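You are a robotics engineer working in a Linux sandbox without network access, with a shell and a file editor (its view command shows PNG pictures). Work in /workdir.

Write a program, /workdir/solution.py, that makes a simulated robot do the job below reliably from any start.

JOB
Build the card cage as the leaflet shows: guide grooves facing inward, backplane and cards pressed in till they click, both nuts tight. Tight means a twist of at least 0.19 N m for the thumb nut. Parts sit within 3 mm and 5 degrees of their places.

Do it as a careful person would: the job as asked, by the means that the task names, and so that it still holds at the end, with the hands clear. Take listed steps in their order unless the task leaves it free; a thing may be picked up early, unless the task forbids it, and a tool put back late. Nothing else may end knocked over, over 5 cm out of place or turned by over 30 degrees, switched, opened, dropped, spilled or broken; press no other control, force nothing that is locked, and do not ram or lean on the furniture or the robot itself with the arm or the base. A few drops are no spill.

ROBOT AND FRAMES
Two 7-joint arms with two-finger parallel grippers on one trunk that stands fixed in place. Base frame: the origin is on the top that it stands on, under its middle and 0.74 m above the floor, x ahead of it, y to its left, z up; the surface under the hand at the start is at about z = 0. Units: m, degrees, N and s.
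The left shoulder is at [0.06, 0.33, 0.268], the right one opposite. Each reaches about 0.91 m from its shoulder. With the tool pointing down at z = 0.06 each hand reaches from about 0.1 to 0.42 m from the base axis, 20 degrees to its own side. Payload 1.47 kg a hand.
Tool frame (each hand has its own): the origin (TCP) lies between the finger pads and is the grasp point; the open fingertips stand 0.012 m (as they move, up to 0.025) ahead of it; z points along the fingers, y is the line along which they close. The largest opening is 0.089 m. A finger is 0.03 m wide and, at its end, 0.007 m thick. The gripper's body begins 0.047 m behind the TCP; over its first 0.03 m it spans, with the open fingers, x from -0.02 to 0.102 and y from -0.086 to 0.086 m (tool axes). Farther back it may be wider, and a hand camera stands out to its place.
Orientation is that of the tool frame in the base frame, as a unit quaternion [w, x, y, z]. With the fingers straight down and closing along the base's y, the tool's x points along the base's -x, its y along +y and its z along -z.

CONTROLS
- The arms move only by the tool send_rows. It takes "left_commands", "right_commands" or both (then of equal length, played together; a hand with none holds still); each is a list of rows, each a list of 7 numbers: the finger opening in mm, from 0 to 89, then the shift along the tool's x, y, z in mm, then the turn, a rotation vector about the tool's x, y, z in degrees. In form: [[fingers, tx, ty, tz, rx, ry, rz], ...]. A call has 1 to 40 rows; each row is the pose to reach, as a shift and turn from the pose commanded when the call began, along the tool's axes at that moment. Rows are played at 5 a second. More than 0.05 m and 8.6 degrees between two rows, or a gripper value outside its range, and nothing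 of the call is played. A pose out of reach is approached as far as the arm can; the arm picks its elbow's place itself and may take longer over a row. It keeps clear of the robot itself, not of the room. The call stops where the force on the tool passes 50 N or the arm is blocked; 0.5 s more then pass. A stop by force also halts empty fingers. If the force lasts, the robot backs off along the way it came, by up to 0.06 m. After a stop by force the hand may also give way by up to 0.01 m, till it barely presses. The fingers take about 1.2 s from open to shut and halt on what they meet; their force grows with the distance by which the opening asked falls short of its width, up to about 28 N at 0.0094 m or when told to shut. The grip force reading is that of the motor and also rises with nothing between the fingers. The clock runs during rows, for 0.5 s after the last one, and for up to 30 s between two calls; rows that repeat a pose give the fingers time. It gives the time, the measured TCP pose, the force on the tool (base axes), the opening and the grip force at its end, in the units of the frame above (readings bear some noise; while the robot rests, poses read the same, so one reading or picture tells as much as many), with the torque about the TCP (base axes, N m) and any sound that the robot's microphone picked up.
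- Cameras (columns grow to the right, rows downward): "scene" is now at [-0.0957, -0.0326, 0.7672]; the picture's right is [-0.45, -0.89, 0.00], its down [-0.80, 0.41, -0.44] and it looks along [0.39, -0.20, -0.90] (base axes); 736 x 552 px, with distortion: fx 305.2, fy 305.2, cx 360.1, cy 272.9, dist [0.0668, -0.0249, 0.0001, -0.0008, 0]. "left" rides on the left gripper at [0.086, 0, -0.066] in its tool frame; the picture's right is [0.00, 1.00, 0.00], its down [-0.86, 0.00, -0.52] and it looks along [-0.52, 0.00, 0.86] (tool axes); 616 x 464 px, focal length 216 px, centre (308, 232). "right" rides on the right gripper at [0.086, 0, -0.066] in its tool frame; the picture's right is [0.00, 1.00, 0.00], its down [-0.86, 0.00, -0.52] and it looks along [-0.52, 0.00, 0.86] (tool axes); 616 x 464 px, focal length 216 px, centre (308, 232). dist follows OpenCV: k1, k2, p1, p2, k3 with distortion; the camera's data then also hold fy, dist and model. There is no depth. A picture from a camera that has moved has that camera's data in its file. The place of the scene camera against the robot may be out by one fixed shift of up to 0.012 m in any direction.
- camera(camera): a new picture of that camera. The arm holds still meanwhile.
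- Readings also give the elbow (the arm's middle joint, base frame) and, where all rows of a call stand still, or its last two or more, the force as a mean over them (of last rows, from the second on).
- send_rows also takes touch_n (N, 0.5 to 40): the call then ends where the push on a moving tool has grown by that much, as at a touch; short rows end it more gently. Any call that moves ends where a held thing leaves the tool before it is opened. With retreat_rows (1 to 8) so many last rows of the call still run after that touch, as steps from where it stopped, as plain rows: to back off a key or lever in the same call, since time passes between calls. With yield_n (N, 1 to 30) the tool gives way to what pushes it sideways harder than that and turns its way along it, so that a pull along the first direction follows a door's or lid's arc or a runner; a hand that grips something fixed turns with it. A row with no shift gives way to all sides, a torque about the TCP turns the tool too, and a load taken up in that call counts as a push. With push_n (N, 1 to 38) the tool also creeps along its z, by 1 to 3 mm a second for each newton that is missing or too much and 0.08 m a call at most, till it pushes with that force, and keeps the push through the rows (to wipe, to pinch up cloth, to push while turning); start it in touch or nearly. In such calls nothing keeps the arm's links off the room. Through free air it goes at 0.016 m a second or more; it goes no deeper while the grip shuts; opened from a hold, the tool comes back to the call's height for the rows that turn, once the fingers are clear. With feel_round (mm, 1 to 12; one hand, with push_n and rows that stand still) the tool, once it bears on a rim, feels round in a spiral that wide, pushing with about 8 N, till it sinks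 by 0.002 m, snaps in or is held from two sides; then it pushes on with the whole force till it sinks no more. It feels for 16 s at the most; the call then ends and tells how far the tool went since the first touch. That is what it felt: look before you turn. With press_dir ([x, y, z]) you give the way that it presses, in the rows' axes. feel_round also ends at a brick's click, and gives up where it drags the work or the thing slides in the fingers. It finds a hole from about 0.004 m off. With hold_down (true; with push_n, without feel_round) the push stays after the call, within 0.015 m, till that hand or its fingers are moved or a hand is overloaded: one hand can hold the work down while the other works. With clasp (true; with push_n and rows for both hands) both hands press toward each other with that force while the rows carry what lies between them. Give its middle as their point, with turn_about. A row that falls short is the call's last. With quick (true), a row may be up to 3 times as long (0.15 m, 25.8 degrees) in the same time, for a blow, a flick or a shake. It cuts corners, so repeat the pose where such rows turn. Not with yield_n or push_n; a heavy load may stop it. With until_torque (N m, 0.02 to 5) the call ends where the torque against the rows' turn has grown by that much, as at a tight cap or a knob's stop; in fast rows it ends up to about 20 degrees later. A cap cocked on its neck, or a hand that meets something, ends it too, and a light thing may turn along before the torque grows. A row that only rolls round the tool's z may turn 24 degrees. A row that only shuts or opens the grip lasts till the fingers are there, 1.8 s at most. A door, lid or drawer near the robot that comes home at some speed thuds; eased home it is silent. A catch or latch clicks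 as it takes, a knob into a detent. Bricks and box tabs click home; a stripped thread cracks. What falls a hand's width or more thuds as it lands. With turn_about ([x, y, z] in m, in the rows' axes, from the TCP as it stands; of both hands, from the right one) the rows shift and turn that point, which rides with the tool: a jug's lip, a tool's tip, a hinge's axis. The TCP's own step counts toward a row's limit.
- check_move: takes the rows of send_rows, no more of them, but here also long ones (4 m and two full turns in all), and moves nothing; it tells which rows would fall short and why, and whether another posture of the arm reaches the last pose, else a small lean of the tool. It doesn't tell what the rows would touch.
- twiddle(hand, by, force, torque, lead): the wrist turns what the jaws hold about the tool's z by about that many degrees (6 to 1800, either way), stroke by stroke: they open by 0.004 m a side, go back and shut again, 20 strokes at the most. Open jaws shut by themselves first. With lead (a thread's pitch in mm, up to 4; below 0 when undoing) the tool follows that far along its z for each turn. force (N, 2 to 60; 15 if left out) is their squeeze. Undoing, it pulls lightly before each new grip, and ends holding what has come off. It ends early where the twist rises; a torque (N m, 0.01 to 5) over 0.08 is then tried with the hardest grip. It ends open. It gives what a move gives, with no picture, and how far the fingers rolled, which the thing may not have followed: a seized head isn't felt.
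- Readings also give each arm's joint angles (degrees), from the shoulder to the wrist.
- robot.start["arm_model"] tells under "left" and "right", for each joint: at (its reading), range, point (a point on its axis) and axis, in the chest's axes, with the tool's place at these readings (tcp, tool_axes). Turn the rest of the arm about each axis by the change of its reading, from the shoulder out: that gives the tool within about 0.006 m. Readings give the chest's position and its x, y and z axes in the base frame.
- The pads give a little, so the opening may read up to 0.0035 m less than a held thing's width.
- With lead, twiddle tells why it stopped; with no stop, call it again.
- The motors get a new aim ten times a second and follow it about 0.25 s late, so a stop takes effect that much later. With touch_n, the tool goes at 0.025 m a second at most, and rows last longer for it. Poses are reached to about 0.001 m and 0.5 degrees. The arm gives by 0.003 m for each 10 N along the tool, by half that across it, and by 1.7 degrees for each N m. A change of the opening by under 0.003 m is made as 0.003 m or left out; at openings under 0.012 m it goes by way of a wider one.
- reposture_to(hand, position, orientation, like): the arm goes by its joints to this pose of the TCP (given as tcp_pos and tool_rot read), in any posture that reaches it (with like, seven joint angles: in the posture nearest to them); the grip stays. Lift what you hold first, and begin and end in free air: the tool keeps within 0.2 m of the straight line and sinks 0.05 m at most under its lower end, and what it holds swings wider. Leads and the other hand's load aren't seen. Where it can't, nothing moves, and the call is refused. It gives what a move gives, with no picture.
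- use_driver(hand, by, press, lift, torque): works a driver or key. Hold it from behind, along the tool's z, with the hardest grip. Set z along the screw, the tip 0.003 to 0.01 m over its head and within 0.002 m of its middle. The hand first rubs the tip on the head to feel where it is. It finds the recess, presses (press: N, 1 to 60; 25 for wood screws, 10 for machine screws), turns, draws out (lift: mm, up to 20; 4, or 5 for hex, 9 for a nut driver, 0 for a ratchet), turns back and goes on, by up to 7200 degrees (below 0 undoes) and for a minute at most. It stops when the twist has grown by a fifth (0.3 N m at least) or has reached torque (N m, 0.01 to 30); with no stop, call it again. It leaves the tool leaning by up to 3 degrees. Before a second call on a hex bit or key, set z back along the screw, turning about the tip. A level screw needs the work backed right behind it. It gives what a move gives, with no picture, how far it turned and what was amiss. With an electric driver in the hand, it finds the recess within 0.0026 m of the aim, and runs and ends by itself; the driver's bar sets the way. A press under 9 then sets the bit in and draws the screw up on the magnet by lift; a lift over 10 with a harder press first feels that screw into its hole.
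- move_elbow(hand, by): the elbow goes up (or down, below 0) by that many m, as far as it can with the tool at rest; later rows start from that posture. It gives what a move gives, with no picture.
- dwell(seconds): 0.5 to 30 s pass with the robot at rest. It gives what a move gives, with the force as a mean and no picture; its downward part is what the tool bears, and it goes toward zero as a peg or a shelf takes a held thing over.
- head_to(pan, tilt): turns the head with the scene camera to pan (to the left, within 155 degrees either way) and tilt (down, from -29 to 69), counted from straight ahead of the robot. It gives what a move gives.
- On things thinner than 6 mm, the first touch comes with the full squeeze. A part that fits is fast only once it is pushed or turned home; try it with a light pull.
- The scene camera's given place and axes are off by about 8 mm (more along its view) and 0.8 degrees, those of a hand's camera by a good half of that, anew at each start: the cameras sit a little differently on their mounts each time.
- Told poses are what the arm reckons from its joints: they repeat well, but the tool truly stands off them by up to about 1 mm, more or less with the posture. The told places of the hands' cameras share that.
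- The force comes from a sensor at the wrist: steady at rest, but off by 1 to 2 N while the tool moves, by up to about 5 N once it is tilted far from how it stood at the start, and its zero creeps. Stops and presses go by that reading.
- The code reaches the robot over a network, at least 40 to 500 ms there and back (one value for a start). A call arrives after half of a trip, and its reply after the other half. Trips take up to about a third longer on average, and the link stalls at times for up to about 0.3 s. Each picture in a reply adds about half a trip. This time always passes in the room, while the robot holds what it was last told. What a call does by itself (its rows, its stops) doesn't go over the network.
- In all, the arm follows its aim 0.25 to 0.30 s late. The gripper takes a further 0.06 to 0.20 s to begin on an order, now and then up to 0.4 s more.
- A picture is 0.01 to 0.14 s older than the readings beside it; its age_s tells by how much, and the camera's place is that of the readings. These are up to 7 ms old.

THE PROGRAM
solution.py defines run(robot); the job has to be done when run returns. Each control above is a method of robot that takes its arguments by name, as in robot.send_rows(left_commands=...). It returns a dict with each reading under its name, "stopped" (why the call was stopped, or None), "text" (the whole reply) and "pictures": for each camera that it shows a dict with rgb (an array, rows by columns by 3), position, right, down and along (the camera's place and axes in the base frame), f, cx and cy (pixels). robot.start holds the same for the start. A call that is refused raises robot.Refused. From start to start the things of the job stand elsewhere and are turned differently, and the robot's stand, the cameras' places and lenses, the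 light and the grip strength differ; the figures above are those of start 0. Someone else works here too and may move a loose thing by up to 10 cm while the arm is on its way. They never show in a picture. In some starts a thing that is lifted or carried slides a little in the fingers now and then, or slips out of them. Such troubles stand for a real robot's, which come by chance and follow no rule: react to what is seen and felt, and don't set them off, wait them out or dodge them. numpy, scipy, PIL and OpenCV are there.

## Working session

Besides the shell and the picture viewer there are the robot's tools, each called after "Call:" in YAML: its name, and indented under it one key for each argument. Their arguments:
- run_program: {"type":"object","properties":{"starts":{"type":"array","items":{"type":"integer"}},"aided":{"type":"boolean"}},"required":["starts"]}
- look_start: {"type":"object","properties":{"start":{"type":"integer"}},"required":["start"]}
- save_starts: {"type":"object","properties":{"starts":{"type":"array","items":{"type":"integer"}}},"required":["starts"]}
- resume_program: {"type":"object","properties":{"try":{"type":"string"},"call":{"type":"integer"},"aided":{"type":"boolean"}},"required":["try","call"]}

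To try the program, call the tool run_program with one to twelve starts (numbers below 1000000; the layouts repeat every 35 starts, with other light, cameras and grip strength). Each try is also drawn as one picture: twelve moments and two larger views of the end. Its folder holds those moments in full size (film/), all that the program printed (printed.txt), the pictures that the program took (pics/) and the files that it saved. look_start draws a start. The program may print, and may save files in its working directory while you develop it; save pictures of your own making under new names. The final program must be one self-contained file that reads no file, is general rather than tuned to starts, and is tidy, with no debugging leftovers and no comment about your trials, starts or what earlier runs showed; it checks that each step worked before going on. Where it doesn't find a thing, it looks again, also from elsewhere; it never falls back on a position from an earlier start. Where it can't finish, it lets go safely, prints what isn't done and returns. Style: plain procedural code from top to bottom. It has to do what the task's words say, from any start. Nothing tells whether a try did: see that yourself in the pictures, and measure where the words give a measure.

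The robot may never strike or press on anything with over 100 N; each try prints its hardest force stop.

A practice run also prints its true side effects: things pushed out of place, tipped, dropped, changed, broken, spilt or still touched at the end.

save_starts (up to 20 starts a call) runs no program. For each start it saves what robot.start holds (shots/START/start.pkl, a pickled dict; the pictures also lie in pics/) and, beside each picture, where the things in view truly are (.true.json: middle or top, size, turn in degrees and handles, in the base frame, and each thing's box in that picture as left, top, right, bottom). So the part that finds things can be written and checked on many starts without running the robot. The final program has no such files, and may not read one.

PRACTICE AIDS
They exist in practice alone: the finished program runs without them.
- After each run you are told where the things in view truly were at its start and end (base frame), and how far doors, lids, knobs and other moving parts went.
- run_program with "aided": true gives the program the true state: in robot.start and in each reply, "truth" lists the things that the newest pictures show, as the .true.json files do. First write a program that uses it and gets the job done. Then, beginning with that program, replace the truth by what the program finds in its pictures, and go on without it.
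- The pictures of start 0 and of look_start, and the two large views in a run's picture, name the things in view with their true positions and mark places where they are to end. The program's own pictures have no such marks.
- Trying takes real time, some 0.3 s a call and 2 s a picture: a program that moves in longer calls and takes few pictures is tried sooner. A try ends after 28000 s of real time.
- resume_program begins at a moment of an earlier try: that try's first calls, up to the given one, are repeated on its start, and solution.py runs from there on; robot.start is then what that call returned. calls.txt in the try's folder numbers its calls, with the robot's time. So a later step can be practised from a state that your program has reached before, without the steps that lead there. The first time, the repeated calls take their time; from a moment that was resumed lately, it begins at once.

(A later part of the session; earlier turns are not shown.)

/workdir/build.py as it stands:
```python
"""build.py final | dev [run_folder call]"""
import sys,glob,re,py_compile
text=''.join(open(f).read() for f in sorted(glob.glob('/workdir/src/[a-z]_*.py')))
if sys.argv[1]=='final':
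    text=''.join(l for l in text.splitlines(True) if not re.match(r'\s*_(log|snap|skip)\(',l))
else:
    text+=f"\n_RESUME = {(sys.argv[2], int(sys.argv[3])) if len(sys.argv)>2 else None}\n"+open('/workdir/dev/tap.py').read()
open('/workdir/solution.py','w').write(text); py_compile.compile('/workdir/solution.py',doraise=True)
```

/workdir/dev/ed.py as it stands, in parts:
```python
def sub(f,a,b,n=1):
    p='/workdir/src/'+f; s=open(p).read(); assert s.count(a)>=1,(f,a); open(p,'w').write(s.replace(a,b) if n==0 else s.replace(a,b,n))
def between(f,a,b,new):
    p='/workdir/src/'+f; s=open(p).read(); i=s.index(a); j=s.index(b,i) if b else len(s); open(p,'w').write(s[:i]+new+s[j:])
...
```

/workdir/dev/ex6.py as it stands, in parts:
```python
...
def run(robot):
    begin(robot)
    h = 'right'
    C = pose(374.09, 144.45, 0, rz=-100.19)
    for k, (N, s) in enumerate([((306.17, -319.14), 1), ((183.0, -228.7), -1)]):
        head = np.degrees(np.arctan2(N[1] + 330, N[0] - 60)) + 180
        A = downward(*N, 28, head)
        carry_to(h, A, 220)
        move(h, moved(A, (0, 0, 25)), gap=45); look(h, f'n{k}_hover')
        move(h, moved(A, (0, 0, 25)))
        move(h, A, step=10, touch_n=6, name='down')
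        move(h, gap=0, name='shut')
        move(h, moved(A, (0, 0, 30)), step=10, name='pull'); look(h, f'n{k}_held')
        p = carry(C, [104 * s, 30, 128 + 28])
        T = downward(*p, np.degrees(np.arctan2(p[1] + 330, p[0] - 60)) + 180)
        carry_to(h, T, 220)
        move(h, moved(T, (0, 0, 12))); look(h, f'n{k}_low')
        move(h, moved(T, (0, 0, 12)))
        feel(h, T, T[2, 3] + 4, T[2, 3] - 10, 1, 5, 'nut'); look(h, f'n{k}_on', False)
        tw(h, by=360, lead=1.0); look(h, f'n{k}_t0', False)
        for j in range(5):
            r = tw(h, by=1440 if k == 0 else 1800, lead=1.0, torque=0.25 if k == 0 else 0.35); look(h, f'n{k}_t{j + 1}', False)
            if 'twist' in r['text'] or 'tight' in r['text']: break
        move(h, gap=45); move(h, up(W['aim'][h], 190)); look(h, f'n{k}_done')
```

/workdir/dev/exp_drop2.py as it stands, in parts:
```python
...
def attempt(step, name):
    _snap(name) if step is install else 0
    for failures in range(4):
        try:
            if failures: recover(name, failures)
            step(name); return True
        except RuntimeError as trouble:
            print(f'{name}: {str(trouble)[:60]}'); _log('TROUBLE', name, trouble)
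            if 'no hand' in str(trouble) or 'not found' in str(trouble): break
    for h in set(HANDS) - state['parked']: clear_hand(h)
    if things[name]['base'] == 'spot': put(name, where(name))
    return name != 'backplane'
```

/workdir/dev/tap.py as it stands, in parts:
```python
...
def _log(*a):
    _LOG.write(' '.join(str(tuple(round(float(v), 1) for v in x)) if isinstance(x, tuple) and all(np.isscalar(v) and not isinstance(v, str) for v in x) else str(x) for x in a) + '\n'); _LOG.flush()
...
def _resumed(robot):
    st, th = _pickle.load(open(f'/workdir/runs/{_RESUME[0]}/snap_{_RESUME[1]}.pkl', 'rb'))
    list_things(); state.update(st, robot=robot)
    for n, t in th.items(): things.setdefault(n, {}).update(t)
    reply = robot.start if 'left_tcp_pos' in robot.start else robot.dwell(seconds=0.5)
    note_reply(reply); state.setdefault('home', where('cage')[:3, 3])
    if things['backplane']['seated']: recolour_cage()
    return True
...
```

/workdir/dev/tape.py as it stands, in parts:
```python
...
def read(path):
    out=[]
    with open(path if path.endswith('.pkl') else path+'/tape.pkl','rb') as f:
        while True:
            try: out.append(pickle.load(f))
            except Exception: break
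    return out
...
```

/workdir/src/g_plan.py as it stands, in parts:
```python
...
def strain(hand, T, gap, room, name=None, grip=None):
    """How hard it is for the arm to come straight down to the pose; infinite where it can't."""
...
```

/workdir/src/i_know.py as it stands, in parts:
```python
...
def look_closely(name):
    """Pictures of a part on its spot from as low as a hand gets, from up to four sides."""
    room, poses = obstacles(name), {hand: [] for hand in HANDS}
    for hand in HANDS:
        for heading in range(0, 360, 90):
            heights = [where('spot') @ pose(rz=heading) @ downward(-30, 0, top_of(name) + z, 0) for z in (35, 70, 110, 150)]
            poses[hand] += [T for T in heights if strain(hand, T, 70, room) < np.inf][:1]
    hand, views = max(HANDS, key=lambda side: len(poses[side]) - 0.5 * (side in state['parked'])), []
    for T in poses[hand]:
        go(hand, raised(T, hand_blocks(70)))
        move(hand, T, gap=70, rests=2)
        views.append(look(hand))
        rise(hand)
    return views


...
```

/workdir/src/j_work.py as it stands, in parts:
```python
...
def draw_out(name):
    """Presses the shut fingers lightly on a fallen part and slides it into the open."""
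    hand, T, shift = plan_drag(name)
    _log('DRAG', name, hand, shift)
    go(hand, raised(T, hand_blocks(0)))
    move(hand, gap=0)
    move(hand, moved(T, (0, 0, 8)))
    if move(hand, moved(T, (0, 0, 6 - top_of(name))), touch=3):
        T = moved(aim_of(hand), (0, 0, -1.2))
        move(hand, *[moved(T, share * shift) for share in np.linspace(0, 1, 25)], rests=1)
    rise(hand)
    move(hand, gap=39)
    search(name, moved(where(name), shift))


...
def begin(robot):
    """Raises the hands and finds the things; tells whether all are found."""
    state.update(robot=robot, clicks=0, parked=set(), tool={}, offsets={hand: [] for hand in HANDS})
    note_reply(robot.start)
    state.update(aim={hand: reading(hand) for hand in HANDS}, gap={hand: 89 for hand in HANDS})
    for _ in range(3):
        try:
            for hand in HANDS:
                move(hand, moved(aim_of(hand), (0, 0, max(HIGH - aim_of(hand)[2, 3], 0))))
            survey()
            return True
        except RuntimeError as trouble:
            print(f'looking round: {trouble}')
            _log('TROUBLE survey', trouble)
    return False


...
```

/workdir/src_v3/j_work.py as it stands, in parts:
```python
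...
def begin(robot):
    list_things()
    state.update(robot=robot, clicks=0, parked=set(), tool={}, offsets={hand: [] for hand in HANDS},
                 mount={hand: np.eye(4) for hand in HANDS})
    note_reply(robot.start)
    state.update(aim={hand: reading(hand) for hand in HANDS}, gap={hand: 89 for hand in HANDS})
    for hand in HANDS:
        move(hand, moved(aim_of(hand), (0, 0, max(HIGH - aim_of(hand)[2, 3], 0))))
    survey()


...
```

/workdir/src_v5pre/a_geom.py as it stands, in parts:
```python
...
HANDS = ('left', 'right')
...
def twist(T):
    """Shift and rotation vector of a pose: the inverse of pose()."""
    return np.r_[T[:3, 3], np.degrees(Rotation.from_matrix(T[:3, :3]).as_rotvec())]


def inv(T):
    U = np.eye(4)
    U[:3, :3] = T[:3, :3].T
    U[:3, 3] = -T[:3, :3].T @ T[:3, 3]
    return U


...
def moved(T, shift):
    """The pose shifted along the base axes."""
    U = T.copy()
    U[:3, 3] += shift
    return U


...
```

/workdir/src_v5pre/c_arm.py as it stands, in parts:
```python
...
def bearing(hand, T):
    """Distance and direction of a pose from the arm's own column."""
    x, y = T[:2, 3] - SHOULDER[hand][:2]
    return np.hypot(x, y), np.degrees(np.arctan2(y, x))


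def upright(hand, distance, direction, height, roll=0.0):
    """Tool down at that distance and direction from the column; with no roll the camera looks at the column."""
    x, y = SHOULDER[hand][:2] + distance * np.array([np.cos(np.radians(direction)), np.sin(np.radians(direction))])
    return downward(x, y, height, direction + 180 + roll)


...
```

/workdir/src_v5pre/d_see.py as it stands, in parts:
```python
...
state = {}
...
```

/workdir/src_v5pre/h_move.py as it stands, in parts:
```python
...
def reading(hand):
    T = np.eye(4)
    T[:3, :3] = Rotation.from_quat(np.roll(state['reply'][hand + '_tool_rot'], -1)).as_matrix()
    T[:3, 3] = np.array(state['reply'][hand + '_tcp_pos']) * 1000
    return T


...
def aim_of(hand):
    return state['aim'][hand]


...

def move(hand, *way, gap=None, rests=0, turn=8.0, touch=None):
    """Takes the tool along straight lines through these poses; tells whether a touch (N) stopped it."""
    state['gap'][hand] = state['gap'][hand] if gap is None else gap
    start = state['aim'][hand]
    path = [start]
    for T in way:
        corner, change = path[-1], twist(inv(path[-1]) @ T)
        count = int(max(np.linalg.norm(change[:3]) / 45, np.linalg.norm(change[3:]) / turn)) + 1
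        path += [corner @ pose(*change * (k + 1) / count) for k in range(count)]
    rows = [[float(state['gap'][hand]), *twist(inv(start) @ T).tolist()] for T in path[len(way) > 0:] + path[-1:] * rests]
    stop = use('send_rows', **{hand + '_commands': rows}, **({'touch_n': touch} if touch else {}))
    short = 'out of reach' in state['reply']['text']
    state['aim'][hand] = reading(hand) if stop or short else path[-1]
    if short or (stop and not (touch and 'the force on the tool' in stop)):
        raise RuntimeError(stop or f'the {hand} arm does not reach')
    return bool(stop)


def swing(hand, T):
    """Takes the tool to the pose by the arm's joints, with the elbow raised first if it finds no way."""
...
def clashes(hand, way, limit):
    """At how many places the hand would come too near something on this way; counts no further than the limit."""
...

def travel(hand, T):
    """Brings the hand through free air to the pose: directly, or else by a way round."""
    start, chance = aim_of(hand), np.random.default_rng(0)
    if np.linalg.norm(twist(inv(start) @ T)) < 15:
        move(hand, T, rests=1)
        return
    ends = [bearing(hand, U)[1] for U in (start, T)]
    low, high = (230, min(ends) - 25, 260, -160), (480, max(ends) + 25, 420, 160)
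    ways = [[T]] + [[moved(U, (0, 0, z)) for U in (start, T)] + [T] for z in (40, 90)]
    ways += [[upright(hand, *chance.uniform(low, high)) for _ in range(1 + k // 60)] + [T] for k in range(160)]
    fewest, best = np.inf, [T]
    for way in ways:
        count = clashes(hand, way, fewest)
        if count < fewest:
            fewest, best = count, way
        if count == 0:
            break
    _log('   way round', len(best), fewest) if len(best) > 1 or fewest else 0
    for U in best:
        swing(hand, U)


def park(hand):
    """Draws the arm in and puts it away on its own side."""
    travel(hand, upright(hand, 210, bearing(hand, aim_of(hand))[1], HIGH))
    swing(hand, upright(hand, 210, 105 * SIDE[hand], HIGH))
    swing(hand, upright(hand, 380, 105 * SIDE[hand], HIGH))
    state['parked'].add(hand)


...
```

```bash
cd /workdir && for s in 32 33 34; do echo == $s; grep -E "^(DROPPED|FOUND|PLAN|TROUBLE|DRAG|   way round)" runs/028_start$s/log.txt | grep -v -E "guide [2-8]|experiment" | cut -c1-150; done
```

```text
== 32
PLAN backplane left 10 [ 20.     9.    28.49 127.28 127.28  -0.  ] (241.7, 57.4) (278.0, -22.8) 
DROPPED backplane [500. 520.]
   way round 3 0
   way round 3 0
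   way round 3 0
FOUND backplane [496.15 516.19   0.2   -0.05  -0.04 -71.86] TRUE-EST [ 0.1 -0.2  0.3] yaw -0.1 tilt 0
PLAN backplane left 5 [-20.    -6.    28.49 127.28 127.28  -0.  ] (474.2, 23.1) (278.2, -22.8) 
PLAN guide 1 left 4 [  -0.     -0.     91.93 -127.28  127.28    0.  ] (308.0, 20.0) (344.0, -31.0) 
DROPPED guide 1 [180.  40.]
   way round 2 2
   way round 2 0
   way round 3 1
   way round 2 0
FOUND guide 1 [143.65  47.74  -0.37   0.12  -0.    17.04] TRUE-EST [0.4 0.2 0.4] yaw -4.0 tilt 0
PLAN guide 1 right 24 [   0.     -0.     91.88 -180.      0.      0.  ] (386.9, 77.5) (566.0, 58.6) 
PLAN red card left 6 [  0.     0.   108.5  127.28 127.28  -0.  ] (452.1, -51.0) (338.0, -22.4) 
DROPPED red card [200.  20.]
TROUBLE red card the right arm does not reach
TROUBLE red card the red card is not found
PLAN green card right 10 [  -0.     -0.    108.5  -127.28  127.28    0.  ] (488.2, 54.3) (611.0, 63.2) 
PLAN blue card right 9 [  -0.     -0.    108.5  -127.28  127.28    0.  ] (388.4, 42.8) (607.1, 67.0) 
DROPPED blue card [ 380. -320.]
FOUND blue card [ 369.53 -357.14    0.92   71.4   -59.8    79.8 ] TRUE-EST [ 0.6 -0.   0.5] yaw 0.1 tilt 83
TROUBLE blue card no hand can bring the blue card to its seat
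PLAN yellow card right 9 [  -0.     -0.    108.5  -127.28  127.28    0.  ] (452.9, 51.0) (606.9, 70.7) 
DROPPED yellow card [ 540. -300.]
TROUBLE yellow card the yellow card is not found
PLAN bar left 11 [  -0.     -0.     28.45 -127.28  127.28    0.  ] (513.5, -76.0) (281.1, -28.9) 
TROUBLE bar the fingers met something at the bar
FOUND bar [ 184.03 -169.01   -0.37    0.03   -0.18  160.49] TRUE-EST [ 0.  -0.   0.4] yaw 0.5 tilt 0
PLAN bar left 11 [  0.     0.    28.45 127.28 127.28  -0.  ] (514.2, -76.0) (281.1, -28.9) 
TROUBLE bar the fingers met something at the bar
FOUND bar [ 184.07 -168.85   -0.42    0.05    0.01  -19.39] TRUE-EST [-0.  -0.2  0.4] yaw -179.6 tilt 0
PLAN bar left 21 [  -0.     -1.38   30.68 -122.05  122.05   10.68] (514.0, -76.0) (281.1, -28.9) 
TROUBLE bar the fingers met something at the bar
FOUND bar [ 184.15 -168.99   -0.21    0.1     0.02  -19.37] TRUE-EST [-0.1 -0.   0.2] yaw -179.6 tilt 0
PLAN bar left 21 [  0.     1.38  30.68 122.05 122.05 -10.68] (514.2, -76.0) (281.1, -28.9) 
TROUBLE bar the fingers met something at the bar
PLAN first nut left 6 [  -0.     -0.     27.85 -127.28  127.28    0.  ] (619.7, -57.1) (384.2, -26.6) 
DROPPED first nut [180.  40.]
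FOUND first nut [164.72 -71.89  -4.06  -0.02  -0.03 -11.05] 
TROUBLE first nut no hand can get at the first nut
PLAN second nut left 12 [  -0.     -0.     27.85 -127.28  127.28    0.  ] (583.0, -43.2) (179.2, -34.0) 
DROPPED second nut [180.  60.]
FOUND second nut [194.28 104.92  -0.15   0.04   0.04 178.35] 
PLAN second nut left 10 [  0.     0.    27.85 127.28 127.28  -0.  ] (262.1, -59.2) (179.0, -34.0) 
== 33
PLAN backplane left 8 [  20.      9.     28.49 -127.28  127.28    0.  ] (425.2, 47.6) (315.5, -23.5) 
TROUBLE backplane stopped in row 5 (left hand): the held thing left the tool; the commanded pose is now the measured one
FOUND backplane [346.15 642.57  -0.27  -0.14   0.02  36.65] TRUE-EST [ 0.9 -0.2  0.8] yaw 0.4 tilt 0
PLAN backplane left 8 [ -20.     -6.     28.49 -127.28  127.28    0.  ] (423.8, 47.5) (315.4, -23.5) 
DROPPED backplane [100. 600.]
FOUND backplane [ 79.01 615.54  -0.5   -0.04  -0.05 165.48] TRUE-EST [ 0.4 -1.4  1. ] yaw -0.5 tilt 0
PLAN backplane left 12 [ 20.     9.    28.49 127.28 127.28  -0.  ] (286.2, 86.2) (315.5, -23.5) 
PLAN guide 1 left 3 [  -0.     -0.     91.93 -127.28  127.28    0.  ] (294.1, 11.1) (347.9, -35.9) 
DROPPED guide 1 [500. 440.]
FOUND guide 1 [481.69 399.39  -0.54  -0.09  -0.01  88.32] TRUE-EST [-0.4 -1.4  0.5] yaw -2.3 tilt 0
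PLAN guide 1 left 14 [   0.      1.37   94.15  122.05 -122.05   10.68] (427.4, 9.3) (348.1, -36.0) 
PLAN red card left 6 [  0.     0.   108.5  127.28 127.28  -0.  ] (493.6, -54.6) (367.5, -28.4) 
DROPPED red card [500. 560.]
FOUND red card [507.49 573.61   6.36  44.    79.91 -45.64] TRUE-EST [-0.9  1.1  1.4] yaw -0.2 tilt 88
PLAN red card left 75 [-17.17  -0.03  99.64  -0.07  91.95   0.07] (509.5, 28.6) (295.9, -45.2) True
FOUND red card [ 268.38  120.53    6.24  124.79    0.2  -129.48] TRUE-EST [-1.   1.4 -0. ] yaw -0.2 tilt 88
PLAN red card right 16 [-16.46   0.01 108.48   0.04 152.11  -0.01] (496.4, 65.2) (583.3, 56.3) 
   way round 2 0
TROUBLE red card reposture_to was refused: it found no way there; nothing moved
FOUND red card [ 268.22  120.55    6.2   124.57    0.25 -129.74] TRUE-EST [-0.8  1.4 -0.2] yaw -0.2 tilt 88
PLAN red card right 16 [-16.1   -0.   108.54  -0.02 152.33   0.01] (496.3, 65.2) (583.3, 56.3) 
   way round 2 0
TROUBLE red card reposture_to was refused: it found no way there; nothing moved
FOUND red card [ 268.31  120.53    6.24  124.52    0.33 -129.87] TRUE-EST [-0.7  1.4 -0.1] yaw -0.1 tilt 88
PLAN red card right 16 [-15.9   -0.03 108.56  -0.13 152.41   0.03] (496.4, 65.2) (583.3, 56.3) 
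   way round 2 0
TROUBLE red card reposture_to was refused: it found no way there; nothing moved
PLAN green card right 10 [  -0.     -0.    108.5  -127.28  127.28    0.  ] (448.1, 50.4) (598.9, 59.8) 
PLAN blue card right 11 [  -0.     -0.    108.5  -127.28  127.28    0.  ] (356.4, 36.8) (616.8, 63.1) 
DROPPED blue card [ 380. -360.]
FOUND blue card [ 424.81 -321.57    6.96  -58.39   73.23   60.54] TRUE-EST [-0.3 -0.3  0.4] yaw -0.2 tilt 88
PLAN blue card right 25 [-19.18   0.   111.45 157.47  -0.01  87.18] (364.9, 1.3) (616.7, 63.2) 
   way round 3 0
PLAN yellow card left 13 [  0.     0.   108.5  127.28 127.28  -0.  ] (458.1, -51.5) (266.9, -16.7) 
DROPPED yellow card [160. 600.]
FOUND yellow card [136.66 596.16   0.   -15.16 -82.18 -17.02] TRUE-EST [1.2 1.7 0.4] yaw -0.2 tilt 83
PLAN yellow card left 27 [  13.69   -0.01  110.2  -176.32    0.06   36.15] (277.0, 73.9) (266.3, -16.8) 
PLAN bar left 32 [  0.     4.68  32.61 110.4  110.4  -29.58] (542.5, -77.3) (301.5, -28.5) 
   way round 3 0
DROPPED bar [500. 500.]
TROUBLE bar the bar is not found
PLAN first nut right 1 [  -0.     -0.     27.85 -127.28  127.28    0.  ] (336.5, 66.0) (540.2, 53.1) 
TROUBLE first nut the first nut is not where it was
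FOUND first nut [111.13 -48.01  -0.15  -0.05   0.06 144.64] TRUE-EST [ 136.1 -145.     0.4] yaw -10.6 tilt 0
PLAN first nut right 32 [  0.     4.63  32.02 110.4  110.4  -29.58] (286.6, 79.7) (540.2, 53.1) 
DROPPED first nut [ 420. -380.]
   way round 3 0
   way round 3 0
FOUND first nut [ 569.02 -217.23   12.43   29.66 -110.42 -110.3 ] TRUE-EST [236.2  -4.8 553. ] yaw -76.1 tilt 0
TROUBLE first nut no hand can bring the first nut to its seat
PLAN second nut right 23 [  0.     1.36  30.08 122.05 122.05 -10.68] (479.4, 87.2) (636.2, 71.2) 
DROPPED second nut [ 480. -280.]
   way round 3 0
   way round 3 0
FOUND second nut [ 576.09 -192.31   12.45   87.15   26.41   26.42] 
DRAG second nut right [ 30.64 -25.71   0.  ]
FOUND second nut [ 594.7  -213.31   -0.5    -0.03   -0.02 -166.61] 
PLAN second nut right 8 [  0.     0.    27.85 127.28 127.28  -0.  ] (547.3, 12.3) (635.7, 71.2) 
   way round 3 0
== 34
PLAN backplane left 10 [ -20.     -6.     28.49 -127.28  127.28    0.  ] (250.9, -71.1) (511.9, -71.1) 
DROPPED backplane [460. 480.]
FOUND backplane [499.65 461.77  -0.58  -0.12  -0.19 101.55] TRUE-EST [-0.8 -0.2  1.1] yaw 0.5 tilt 0
PLAN backplane left 5 [  20.      9.     28.49 -127.28  127.28    0.  ] (459.0, 16.7) (511.8, -71.2) 
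   way round 3 0
PLAN guide 1 left 3 [  -0.     -0.     91.93 -127.28  127.28    0.  ] (412.2, -45.5) (486.6, -79.8) 
DROPPED guide 1 [360. 440.]
FOUND guide 1 [394.32 416.15   6.22 -74.63  65.39  74.73] TRUE-EST [-0.6 -0.3 -0.8] yaw -97.3 tilt 90
PLAN guide 1 left 43 [-23.22  -0.05  82.56  -0.14 135.18   0.06] (345.2, 14.4) (396.6, -56.3) True
FOUND guide 1 [ 278.28    0.96   -0.84   -0.24    0.31 -177.86] TRUE-EST [0.4 0.8 0.8] yaw -2.1 tilt 0
PLAN guide 1 left 17 [   0.      1.37   94.15  122.05 -122.05   10.68] (394.9, -56.4) (486.9, -79.8) 
PLAN red card right 12 [  0.     0.   108.5  127.28 127.28  -0.  ] (300.0, -17.9) (181.9, 49.7) 
DROPPED red card [ 500. -340.]
FOUND red card [ 470.19 -361.74    7.68   53.98   75.65  -55.49] TRUE-EST [ 0.3 -0.3  0.4] yaw -0.4 tilt 88
TROUBLE red card no hand can bring the red card to its seat
PLAN green card right 8 [  0.     0.   108.5  127.28 127.28  -0.  ] (285.2, -0.8) (221.4, 47.6) 
PLAN blue card right 4 [  0.     0.   108.5  127.28 127.28  -0.  ] (316.2, -25.5) (260.9, 45.9) 
DROPPED blue card [ 480. -560.]
FOUND blue card [ 503.56 -572.18    7.61   92.     48.41  -95.34] TRUE-EST [ 0.3 -0.9  0.5] yaw -0.2 tilt 88
TROUBLE blue card no hand can bring the blue card to its seat
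PLAN yellow card right 3 [  0.     0.   108.5  127.28 127.28  -0.  ] (289.1, -9.4) (300.3, 44.9) 
DROPPED yellow card [260. 120.]
FOUND yellow card [242.85 115.24  -0.33 -24.37 -80.51 -27.88] TRUE-EST [ 1.5 -0.   0. ] yaw 0.1 tilt 83
DRAG yellow card right [37.59 13.68  0.  ]
FOUND yellow card [248.07 117.1   -0.35 -24.22 -80.56 -27.8 ] TRUE-EST [1.5 0.1 0.3] yaw 0.0 tilt 83
TROUBLE yellow card no hand can bring the yellow card to its seat
PLAN bar right 14 [  -0.     -0.     28.45 -127.28  127.28    0.  ] (236.0, -64.8) (247.8, 53.6) 
PLAN first nut right 14 [  -0.     -0.     27.85 -127.28  127.28    0.  ] (371.9, 26.2) (150.7, 64.7) 
PLAN second nut right 1 [  -0.     -0.     27.85 -127.28  127.28    0.  ] (362.7, -51.8) (348.4, 48.8) 
```

```bash
cd /workdir && grep -A12 "^DRAG" runs/028_start34/log.txt | cut -c1-150; grep -A12 -m1 "^PLAN red card right" runs/028_start33/log.txt | cut -c1-150; grep -B8 -m1 "arm does not reach" runs/028_start32/log.txt | cut -c1-150;  grep -A140 "^DROPPED bar" runs/028_start33/log.txt | grep -v "^  \[" | cut -c1-150 | head -20
```

```text
DRAG yellow card right [37.59 13.68  0.  ]
  [527] 1110s repo l  p=[167.2 149.6 330. ] F=[0.0, -0.5, 0.6] M=[0.07, 0.02, 0.0] g=70.0  
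  [528] 1114s repo l  p=[  5.3 532.9 329.8] F=[-0.1, 0.1, 0.9] M=[-0.01, 0.0, 0.0] g=70.0  
  [529] 1116s repo l  p=[-38.4 697.6 329.6] F=[-0.2, 0.0, 0.6] M=[0.0, -0.02, 0.0] g=70.0  
  [530] 1118s repo r  p=[   5.7 -532.4  330.4] F=[-0.8, -0.3, -0.5] M=[0.05, -0.11, 0.01] g=40.1  
  [531] 1123s repo r  p=[ 122.5 -129.2  330.5] F=[-0.6, -0.5, -0.6] M=[0.08, -0.07, 0.0] g=40.1  
  [532] 1125s repo r  p=[206.7 139.7 173.9] F=[-0.9, -0.4, -0.4] M=[0.07, -0.12, 0.01] g=40.1  
  [533] 1127s send r  p=[206.6 139.5 174. ] F=[-0.9, -0.5, -0.3] M=[0.08, -0.12, 0.02] g=0.0  
  [534] 1129s send r  p=[206.5 139.5  51.3] F=[-0.9, -0.1, 0.0] M=[0.04, -0.11, 0.01] g=0.0  
  [535] 1131s send r {'touch_n': 3} p=[206.7 138.9  37.8] F=[-1.0, -1.5, 0.9] M=[0.09, -0.1, 0.01] g=0.0 STOP stopped in row 1 (right hand): the force
  [536] 1137s send r  p=[244.4 153.8  35.9] F=[-0.9, -0.5, -0.8] M=[0.09, -0.11, 0.01] g=0.0  
  [537] 1139s send r  p=[244.8 152.9 174.4] F=[-0.5, -0.4, -0.3] M=[0.08, -0.06, 0.01] g=0.0  
  [538] 1141s send r  p=[245.3 153.2 174.3] F=[-0.9, -0.1, -0.6] M=[0.02, -0.1, 0.01] g=38.8  
PLAN red card right 16 [-16.46   0.01 108.48   0.04 152.11  -0.01] (496.4, 65.2) (583.3, 56.3) 
  [420] 814s repo l  p=[176.  154.9 329.6] F=[0.3, 0.5, 0.0] M=[-0.05, 0.03, 0.0] g=70.0  
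  [421] 818s repo l  p=[  5.6 532.5 329.6] F=[0.5, 0.5, 0.8] M=[-0.07, 0.09, 0.0] g=70.0  
  [422] 820s repo l  p=[-38.2 697.9 330.1] F=[0.4, 0.6, 0.6] M=[-0.08, 0.07, 0.0] g=70.0  
  [423] 822s repo r  p=[   5.6 -532.   329.3] F=[-0.3, 0.0, 0.2] M=[-0.01, -0.06, 0.0] g=88.8  
  [424] 827s repo r  p=[ 105.4 -124.8  330. ] F=[-0.5, 0.4, 0.3] M=[-0.08, -0.08, 0.0] g=88.8  
   way round 2 0
  [425] 831s repo r  p=[219.4  25.7 266.9] F=[-0.6, 0.3, 0.0] M=[-0.05, -0.09, 0.0] g=88.8  
  [425] reposture_to REFUSED it found no way there; nothing moved
  [426] 832s send r  p=[219.2  25.  286.6] F=[-0.3, 0.0, 0.1] M=[-0.01, -0.06, 0.0] g=88.8  
  [427] 834s move r {'by': 0.2} p=[219.2  25.1 286.2] F=[-0.2, -0.1, -0.1] M=[0.01, -0.04, 0.0] g=88.8  right hand out of reach, approached as far as 
  [427] reposture_to REFUSED it found no way there; nothing moved
TROUBLE red card reposture_to was refused: it found no way there; nothing moved
   rest red card [0.13 0.11] [ 212.62 -137.7   -80.  ]
  [393] 737s repo l  p=[253.6 248.6 330. ] F=[-0.1, 0.6, -0.5] M=[-0.09, -0.03, -0.01] g=40.0  
  [394] 741s repo l  p=[  4.8 532.7 330.1] F=[-0.3, 0.8, -0.3] M=[-0.12, -0.05, -0.01] g=40.0  
  [395] 742s repo l  p=[-38.7 697.  330. ] F=[-0.2, 1.0, -0.3] M=[-0.14, -0.04, -0.01] g=40.0  
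  [396] 744s repo r  p=[   5.9 -532.5  329.9] F=[-0.9, -0.4, 0.1] M=[0.06, -0.14, 0.02] g=69.7  
  [397] 748s repo r  p=[ 225.9 -200.7  330.1] F=[-0.7, -0.3, -0.2] M=[0.04, -0.12, 0.01] g=69.7  
  [398] 752s repo r  p=[ 211.6 -211.4  168.1] F=[-0.8, -0.8, -0.2] M=[0.11, -0.13, 0.02] g=69.7  
  [399] 753s send r  p=[ 211.7 -211.5   82.7] F=[-0.8, -0.1, -0.1] M=[0.02, -0.13, 0.01] g=69.7  right hand out of reach, approached as far as the arm
TROUBLE red card the right arm does not reach
DROPPED bar [500. 500.]
TROUBLE bar dropped for the experiment
LOST bar [463.93 503.21 207.39  27.78 -17.18 -77.75]
   refit cage 0.6 [ 0.68 -0.18  0.59 -0.    0.   -0.02] TRUE-EST [-0.6 -0.4 -0.6] yaw -0.0 tilt 0
   refit cage 0.65 [ 0.   -0.2  -0.49 -0.    0.    0.12] TRUE-EST [-0.6 -0.2 -0.1] yaw -0.1 tilt 0
   refit cage 0.63 [ 0.14  0.33  0.21  0.   -0.   -0.06] TRUE-EST [-0.7 -0.5 -0.3] yaw -0.1 tilt 0
   locate bar cage 0.05 [-0.48  0.2  -0.03  0.2  -0.04 -2.74] TRUE-EST [-313.1 -138.1  -98.6] yaw -109.3 tilt 90
   locate bar cage 0.08 [ 2.9   4.59 -2.33  0.57  0.43 -6.11] TRUE-EST [-306.6 -161.5  -97.9] yaw -106.0 tilt 90
   locate bar cage 0.11 [  1.82   2.47 -17.7    5.45  -0.01  -3.  ] TRUE-EST [-314.5 -148.1  -68.6] yaw -109.1 tilt 90
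   rest bar [0.4] [511.93 467.21 105.  ]
   rest bar [0.41] [511.93 467.21 -75.  ]
   rest bar [0.34] [547.93 479.21 105.  ]
   rest bar [0.35] [547.93 479.21 -75.  ]
   rest bar [0.31] [579.93 487.21 -75.  ]
   rest bar [0.41] [514.5  472.11 -76.64]
   rest bar [0.37] [511.93 467.21 105.  ]
   rest bar [0.41] [511.93 467.21 -75.  ]
   rest bar [0.35] [547.93 479.21 -75.  ]
   rest bar [0.35] [547.93 479.21 105.  ]
   rest bar [0.27] [587.93 491.21 -75.  ]
```

```bash
cd /workdir && python3 - <<'E'
import sys; sys.path.insert(0,'dev')
from ed import *
sub('h_move.py','''def move(hand, *way, gap=None, rests=0, turn=8.0, touch=None):
    """Takes the tool along straight lines through these poses; tells whether a touch (N) stopped it."""''','''def move(hand, *way, gap=None, rests=0, turn=8.0, **forces):
    """Takes the tool along straight lines through these poses; tells whether a touch (touch_n) stopped it."""''')
sub('h_move.py',"**({'touch_n': touch} if touch else {}))","**forces)")
sub('h_move.py',"not (touch and 'the force","not ('touch_n' in forces and 'the force")
sub('j_work.py','touch=','touch_n=',0)
sub('j_work.py','''        T = moved(aim_of(hand), (0, 0, -1.2))
        move(hand, *[moved(T, share * shift) for share in np.linspace(0, 1, 25)], rests=1)
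''','''        T = aim_of(hand)
        move(hand, *[moved(T, max(share, 0) * shift) for share in np.linspace(-0.3, 1, 36)], push_n=8)
        state['aim'][hand] = reading(hand)
''')
between('h_move.py','def travel','def park','''def find_way(hand, T, direct):
    """The poses by which the hand gets to T with the fewest clashes: directly, if it may, or by a way round."""
    start = aim_of(hand)
    ends = [bearing(hand, U)[1] for U in (start, T)]
    low, high = (230, min(ends) - 25, 260, -160), (480, max(ends) + 25, 420, 160)
    ways = [[T]] + [[moved(U, (0, 0, z)) for U in (start, T)] + [T] for z in (40, 90)] if direct else []
    ways += [[upright(hand, *state['chance'].uniform(low, high)) for _ in range(1 + k // 60)] + [T] for k in range(160)]
    fewest, best = np.inf, [T]
    for way in ways:
        count = clashes(hand, way, fewest)
        if count < fewest:
            fewest, best = count, way
        if count == 0:
            break
    _log('   way round', len(best), fewest) if len(best) > 1 or fewest else 0
    return best


def travel(hand, T):
    """Brings the hand through free air to the pose, by another way where the arm refuses one."""
    if np.linalg.norm(twist(inv(aim_of(hand)) @ T)) < 15:
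        move(hand, T, rests=1)
        return
    for refusals in range(4):
        try:
            for U in find_way(hand, T, refusals == 0):
                swing(hand, U)
            return
        except RuntimeError as trouble:
            if refusals == 3 or 'refused' not in str(trouble):
                raise


''')
sub('j_work.py',"offsets={hand: [] for hand in HANDS})","offsets={hand: [] for hand in HANDS},\n                 chance=np.random.default_rng(0))")
sub('i_know.py',"""            poses[hand] += [T for T in heights if strain(hand, T, 70, room) < np.inf][:1]""",
"""            poses[hand] += [T for T in heights if strain(hand, T, 70, room) < np.inf
                            and bearing(hand, T)[0] > 250 - T[2, 3] / 2][:1]""")
s=open('dev/tap.py').read()
s=s.replace("state.setdefault('home'","state.setdefault('chance', np.random.default_rng(0)); state.setdefault('home'")
open('dev/tap.py','w').write(s)
E
grep -n "touch" src/*.py | cut -c1-150; ls runs/028_start34/snap* runs/027_start1/snap*
```

```text
src/h_move.py:56:    """Takes the tool along straight lines through these poses; tells whether a touch (touch_n) stopped it."""
src/h_move.py:68:    if short or (stop and not ('touch_n' in forces and 'the force on the tool' in stop)):
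src/j_work.py:61:    if move(hand, moved(T, (0, 0, hover - 4)), T, rests=1, touch_n=5):
src/j_work.py:88:    move(hand, moved(goal, (0, 0, -1)), touch_n=8)
src/j_work.py:116:        move(hand, *way_in(hand, name, goal), touch_n=3.5)
src/j_work.py:121:                move(hand, moved(aim_of(hand), (0, 0, depth - height)), touch_n=push)
src/j_work.py:189:            if not move(hand, moved(T, (0, 0, 20)), T, touch_n=5):
src/j_work.py:223:    if move(hand, moved(T, (0, 0, 24)), T, touch_n=5):
src/j_work.py:276:    if move(hand, moved(T, (0, 0, 6 - top_of(name))), touch_n=3):
src/j_work.py:357:            move(hand, moved(aim_of(hand), (0, 0, -aim_of(hand)[2, 3])), touch_n=5)
runs/027_start1/snap_34.pkl
runs/027_start1/snap_56.pkl
runs/028_start34/snap_129.pkl
runs/028_start34/snap_237.pkl
runs/028_start34/snap_254.pkl
runs/028_start34/snap_271.pkl
runs/028_start34/snap_288.pkl
runs/028_start34/snap_305.pkl
runs/028_start34/snap_322.pkl
runs/028_start34/snap_339.pkl
runs/028_start34/snap_34.pkl
runs/028_start34/snap_361.pkl
runs/028_start34/snap_408.pkl
runs/028_start34/snap_429.pkl
runs/028_start34/snap_476.pkl
runs/028_start34/snap_567.pkl
runs/028_start34/snap_589.pkl
runs/028_start34/snap_620.pkl
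```

```bash
cd /workdir && python3 build.py dev 027_start1 56 && sed "s/^_DROPS = .*/_DROPS = {'guide 1': 25, 'guide 2': 10, 'guide 3': 20, 'red card': 15, 'first nut': 20, 'guide 6': 25, 'blue card': 25, 'bar': 10}/; s/step(name); return True/step(name); return step is set_aside/; s/return name != 'backplane'/return False/" dev/exp_drop2.py >> solution.py && python3 -m py_compile solution.py
```

```text
(no output)
```

Call:
resume_program:
  try: "027_start1"
  call: 56
  aided: true

```text
start 1: the program ran to its end; ended at 250 s after 74 calls; force stops 0; side effects: none; picture: runs/029_start1/film.png
truly, at the start (base frame, m): cage chassis middle [0.308, 0.248, 0.064], turned -6.0 degrees; card guide middle [0.349, 0.555, 0.048], turned 90.0 degrees; card guide middle [0.349, 0.515, 0.048], turned 90.0 degrees; card guide middle [0.349, 0.475, 0.048], turned 90.0 degrees; card guide middle [0.349, 0.435, 0.048], turned 90.0 degrees; card guide middle [0.401, 0.555, 0.048], turned -90.0 degrees; card guide middle [0.401, 0.515, 0.048], turned -90.0 degrees; card guide middle [0.401, 0.475, 0.048], turned -90.0 degrees; card guide middle [0.401, 0.435, 0.048], turned -90.0 degrees; hold-down bar middle [0.289, -0.246, 0.006], turned 179.0 degrees; backplane middle [0.17, 0.558, 0.008], turned -130.0 degrees; red card middle [0.345, -0.022, 0.053], turned -90.0 degrees; green card middle [0.345, 0.066, 0.053], turned -90.0 degrees; blue card middle [0.345, -0.066, 0.053], turned -90.0 degrees; yellow card middle [0.345, 0.022, 0.053], turned -90.0 degrees; thumb nut middle [0.111, 0.012, 0.007], turned 95.0 degrees
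truly, at the end (base frame, m): cage chassis middle [0.308, 0.248, 0.064], turned -6.0 degrees; card guide middle [0.349, 0.555, 0.048], turned 90.0 degrees; card guide middle [0.349, 0.515, 0.048], turned 90.0 degrees; card guide middle [0.349, 0.475, 0.048], turned 90.0 degrees; card guide middle [0.254, 0.306, 0.053], turned -5.0 degrees; card guide middle [0.401, 0.555, 0.048], turned -90.0 degrees; card guide middle [0.401, 0.515, 0.048], turned -90.0 degrees; card guide middle [0.401, 0.475, 0.048], turned -90.0 degrees; card guide middle [0.401, 0.435, 0.048], turned -90.0 degrees; hold-down bar middle [0.289, -0.246, 0.006], turned 179.0 degrees; backplane middle [0.308, 0.248, 0.022], turned -6.0 degrees; red card middle [0.345, -0.022, 0.053], turned -90.0 degrees; green card middle [0.345, 0.066, 0.053], turned -90.0 degrees; blue card middle [0.345, -0.066, 0.053], turned -90.0 degrees; yellow card middle [0.345, 0.022, 0.053], turned -90.0 degrees; thumb nut middle [0.111, 0.012, 0.007], turned 95.0 degrees
guide 1: dropped for the experiment
not done: guide 1, guide 2, guide 3, guide 4, guide 5, guide 6, guide 7, guide 8, red card, green card, blue card, yellow card, bar, first nut, second nut
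```

```bash
cd /workdir && grep -E "DRAG|FOUND|PLAN" runs/029_start1/log.txt | cut -c1-200 | head -20; wc -l src/*.py; python3 build.py dev && python3 -c "import ast;ast.parse(open('solution.py').read())" && wc -l solution.py
```

```text
PLAN guide 1 left 11 [  -0.     -0.     91.93 -127.28  127.28    0.  ] (307.7, 19.9) (195.4, -7.1) 
FOUND guide 1 [ 225.55 -118.6     0.09   -0.17    0.19    7.54] TRUE-EST [ 0.4  0.4 -0.1] yaw -4.5 tilt 0
PLAN guide 1 left 28 [   0.     -0.     91.88 -180.      0.      0.  ] (478.2, -69.7) (195.6, -7.1) 
   56 src/a_geom.py
  191 src/b_shape.py
   78 src/c_arm.py
  195 src/d_see.py
  104 src/e_find.py
   59 src/f_world.py
  251 src/g_plan.py
  168 src/h_move.py
  261 src/i_know.py
  375 src/j_work.py
 1738 total
1809 solution.py
```

```bash
cd /workdir && cat build.py && cat dev/tap.py && cat dev/sum.py
```

```text
"""build.py final | dev [run_folder call]"""
import sys,glob,re,py_compile
text=''.join(open(f).read() for f in sorted(glob.glob('/workdir/src/[a-z]_*.py')))
if sys.argv[1]=='final':
    text=''.join(l for l in text.splitlines(True) if not re.match(r'\s*_(log|snap|skip)\(',l))
else:
    text+=f"\n_RESUME = {(sys.argv[2], int(sys.argv[3])) if len(sys.argv)>2 else None}\n"+open('/workdir/dev/tap.py').read()
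open('/workdir/solution.py','w').write(text); py_compile.compile('/workdir/solution.py',doraise=True)


# ================================================================ development tap (not part of the final program)
import pickle as _pickle, re as _re, traceback as _tb, time as _time
np.set_printoptions(precision=2, suppress=True, linewidth=200)
_LOG = open('log.txt', 'w'); _D = {'truth': None}
def _log(*a):
    _LOG.write(' '.join(str(tuple(round(float(v), 1) for v in x)) if isinstance(x, tuple) and all(np.isscalar(v) and not isinstance(v, str) for v in x) else str(x) for x in a) + '\n'); _LOG.flush()
def _strip(r):
    d = {k: v for k, v in r.items() if k != 'pictures'}
    d['pictures'] = {c: {**{k: v for k, v in p.items() if k != 'rgb'}, 'png': cv2.imencode('.png', p['rgb'])[1]} for c, p in (r.get('pictures') or {}).items() if c != 'scene'}
    return d
def _error(name):
    tr = _D['truth']
    if not tr: return ''
    tr = tr['things'] if isinstance(tr, dict) else tr
    k = 'cage' if name == 'cage' else None if name in ('rack', 'holder', 'spot') else kind(name)
    if k is None: return ''
    label, z = {'cage': ('cage chassis', 64), 'guide': ('card guide', 44), 'backplane': ('backplane', 7.5), 'card': (name, 48.5), 'bar': ('hold-down bar', 6), 'nut': ('thumb nut', 7)}[k]
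    T = where(name); c = carry(T, (0, 0, z)); ts = [t for t in tr if t['name'] == label]
    if not ts: return '(unseen)'
    t = min(ts, key=lambda t: np.linalg.norm(np.array(t['centre']) * 1000 - c))
    return f"TRUE-EST {((np.array(t['centre']) * 1000 - c) @ T[:3, :3]).round(1)} yaw {wrap(t['yaw'] + 90 * (k == 'bar') - yaw_of(T)):.1f} tilt {t.get('tilt')}"
def _snap(label):
    _log(f'==== {label} at call {state["robot"].n}')
    _pickle.dump(({k: v for k, v in state.items() if k not in ('robot', 'reply')}, {n: {k: v for k, v in t.items() if k != 'shape'} for n, t in things.items()}), open(f'snap_{state["robot"].n}.pkl', 'wb'))
def _skip(to_do):
    while _RESUME and (things[to_do[0][1]]['seated'] or to_do[0][0] is set_aside and things[GUIDES[0]]['seated']): to_do.pop(0)
class _Tap:
    def __init__(self, robot):
        self._r = robot; self.start = robot.start; self.Refused = robot.Refused; self.n = _RESUME[1] if _RESUME else 0
        self.f = open('tape.pkl', 'wb'); _pickle.dump(('start', {}, _strip(robot.start)), self.f)
    def __getattr__(self, name):
        def f(**a):
            try:
                r = getattr(self._r, name)(**a)
            except self.Refused as e:
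                _pickle.dump((name, a, str(e)), self.f); self.f.flush(); _log(f'  [{self.n}] {name} REFUSED', e); raise
            self.n += 1
            if r.get('truth') is not None and name == 'camera': _D['truth'] = r['truth']
            d = _strip(r)
            if name == 'camera': d['world'] = {n: (t['base'], t['pose'].copy()) for n, t in things.items()}, dict(state.get('mount', {}))
            _pickle.dump((name, a, d), self.f); self.f.flush()
            h = a.get('hand') or a.get('camera') or ('left' if 'left_commands' in a else 'right')
            if h + '_tcp_pos' in r and name != 'check_move':
                x = ' | '.join(l for l in r['text'].split('\n') if not _re.match(r'(time_s|left_|right_|chest|head pan|left joints|right joints|stops so)', l))
                o = {k: v for k, v in a.items() if k in ('touch_n', 'by', 'torque', 'until_torque', 'push_n')}
                _log(f"  [{self.n}] {r['time_s']:.0f}s {name[:4]} {h[0]} {o or ''} p={np.array(r[h + '_tcp_pos']) * 1000} F={r[h + '_wrist_force']} M={r[h + '_moment']} g={r[h + '_finger_gap'] * 1000:.1f} {('STOP ' + r['stopped'][:90]) if r['stopped'] else ''} {x[:170] if not r['stopped'] else x.replace(r['stopped'], '')[:170]}")
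            else:
                _log(f'  [{self.n}] {name} {h}', r['text'][:200] if name == 'check_move' else '')
            return r
        return f
_run = run
def _resumed(robot):
    st, th = _pickle.load(open(f'/workdir/runs/{_RESUME[0]}/snap_{_RESUME[1]}.pkl', 'rb'))
    list_things(); state.update(st, robot=robot)
    for n, t in th.items(): things.setdefault(n, {}).update(t)
    reply = robot.start if 'left_tcp_pos' in robot.start else robot.dwell(seconds=0.5)
    note_reply(reply); state.setdefault('chance', np.random.default_rng(0)); state.setdefault('home', where('cage')[:3, 3])
    if things['backplane']['seated']: recolour_cage()
    return True
def run(robot):
    t = _time.process_time()
    if _RESUME: globals()['begin'] = _resumed
    try:
        _run(_Tap(robot))
    except Exception:
        _log(_tb.format_exc()); print(_tb.format_exc()[-300:])
    _log('cpu', _time.process_time() - t)
import sys,glob,re
for d in sorted(glob.glob(f'/workdir/runs/{sys.argv[1]}_start*'),key=lambda d:int(d.split('start')[-1])):
    s=int(d.split('start')[-1]); L=open(d+'/log.txt').read().split('\n') if glob.glob(d+'/log.txt') else []
    P=[l for l in open(d+'/printed.txt').read().split('\n') if l]
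    part='survey'; ev=[]; fmax=0; nud=0
    for l in L:
        if l.startswith('===='): part=l[5:].split(' at ')[0]
        if l.startswith('survey: missing') and "[]" not in l[:20]: ev.append(l[8:l.index('mounts')])
        if 'SLID' in l: ev.append(f'slid({part})')
        if l.startswith('SHIFT'): ev.append('shift')
        if 'REFUSED' in l: ev.append(f'refused({part})')
        if 'way round' in l and not l.endswith(' 0'): ev.append(f'clash{l.split()[-1]}({part})')
        if 'let in' in l and '(0.0, 0.0)' not in l: ev.append(f'nudge({part})')
        if l.startswith('PLAN') and l.strip().endswith('True'): ev.append(f'relay({part})')
    print(s,f'L{s%35}',' '.join(ev),'||',' | '.join(p[:90] for p in P))
```

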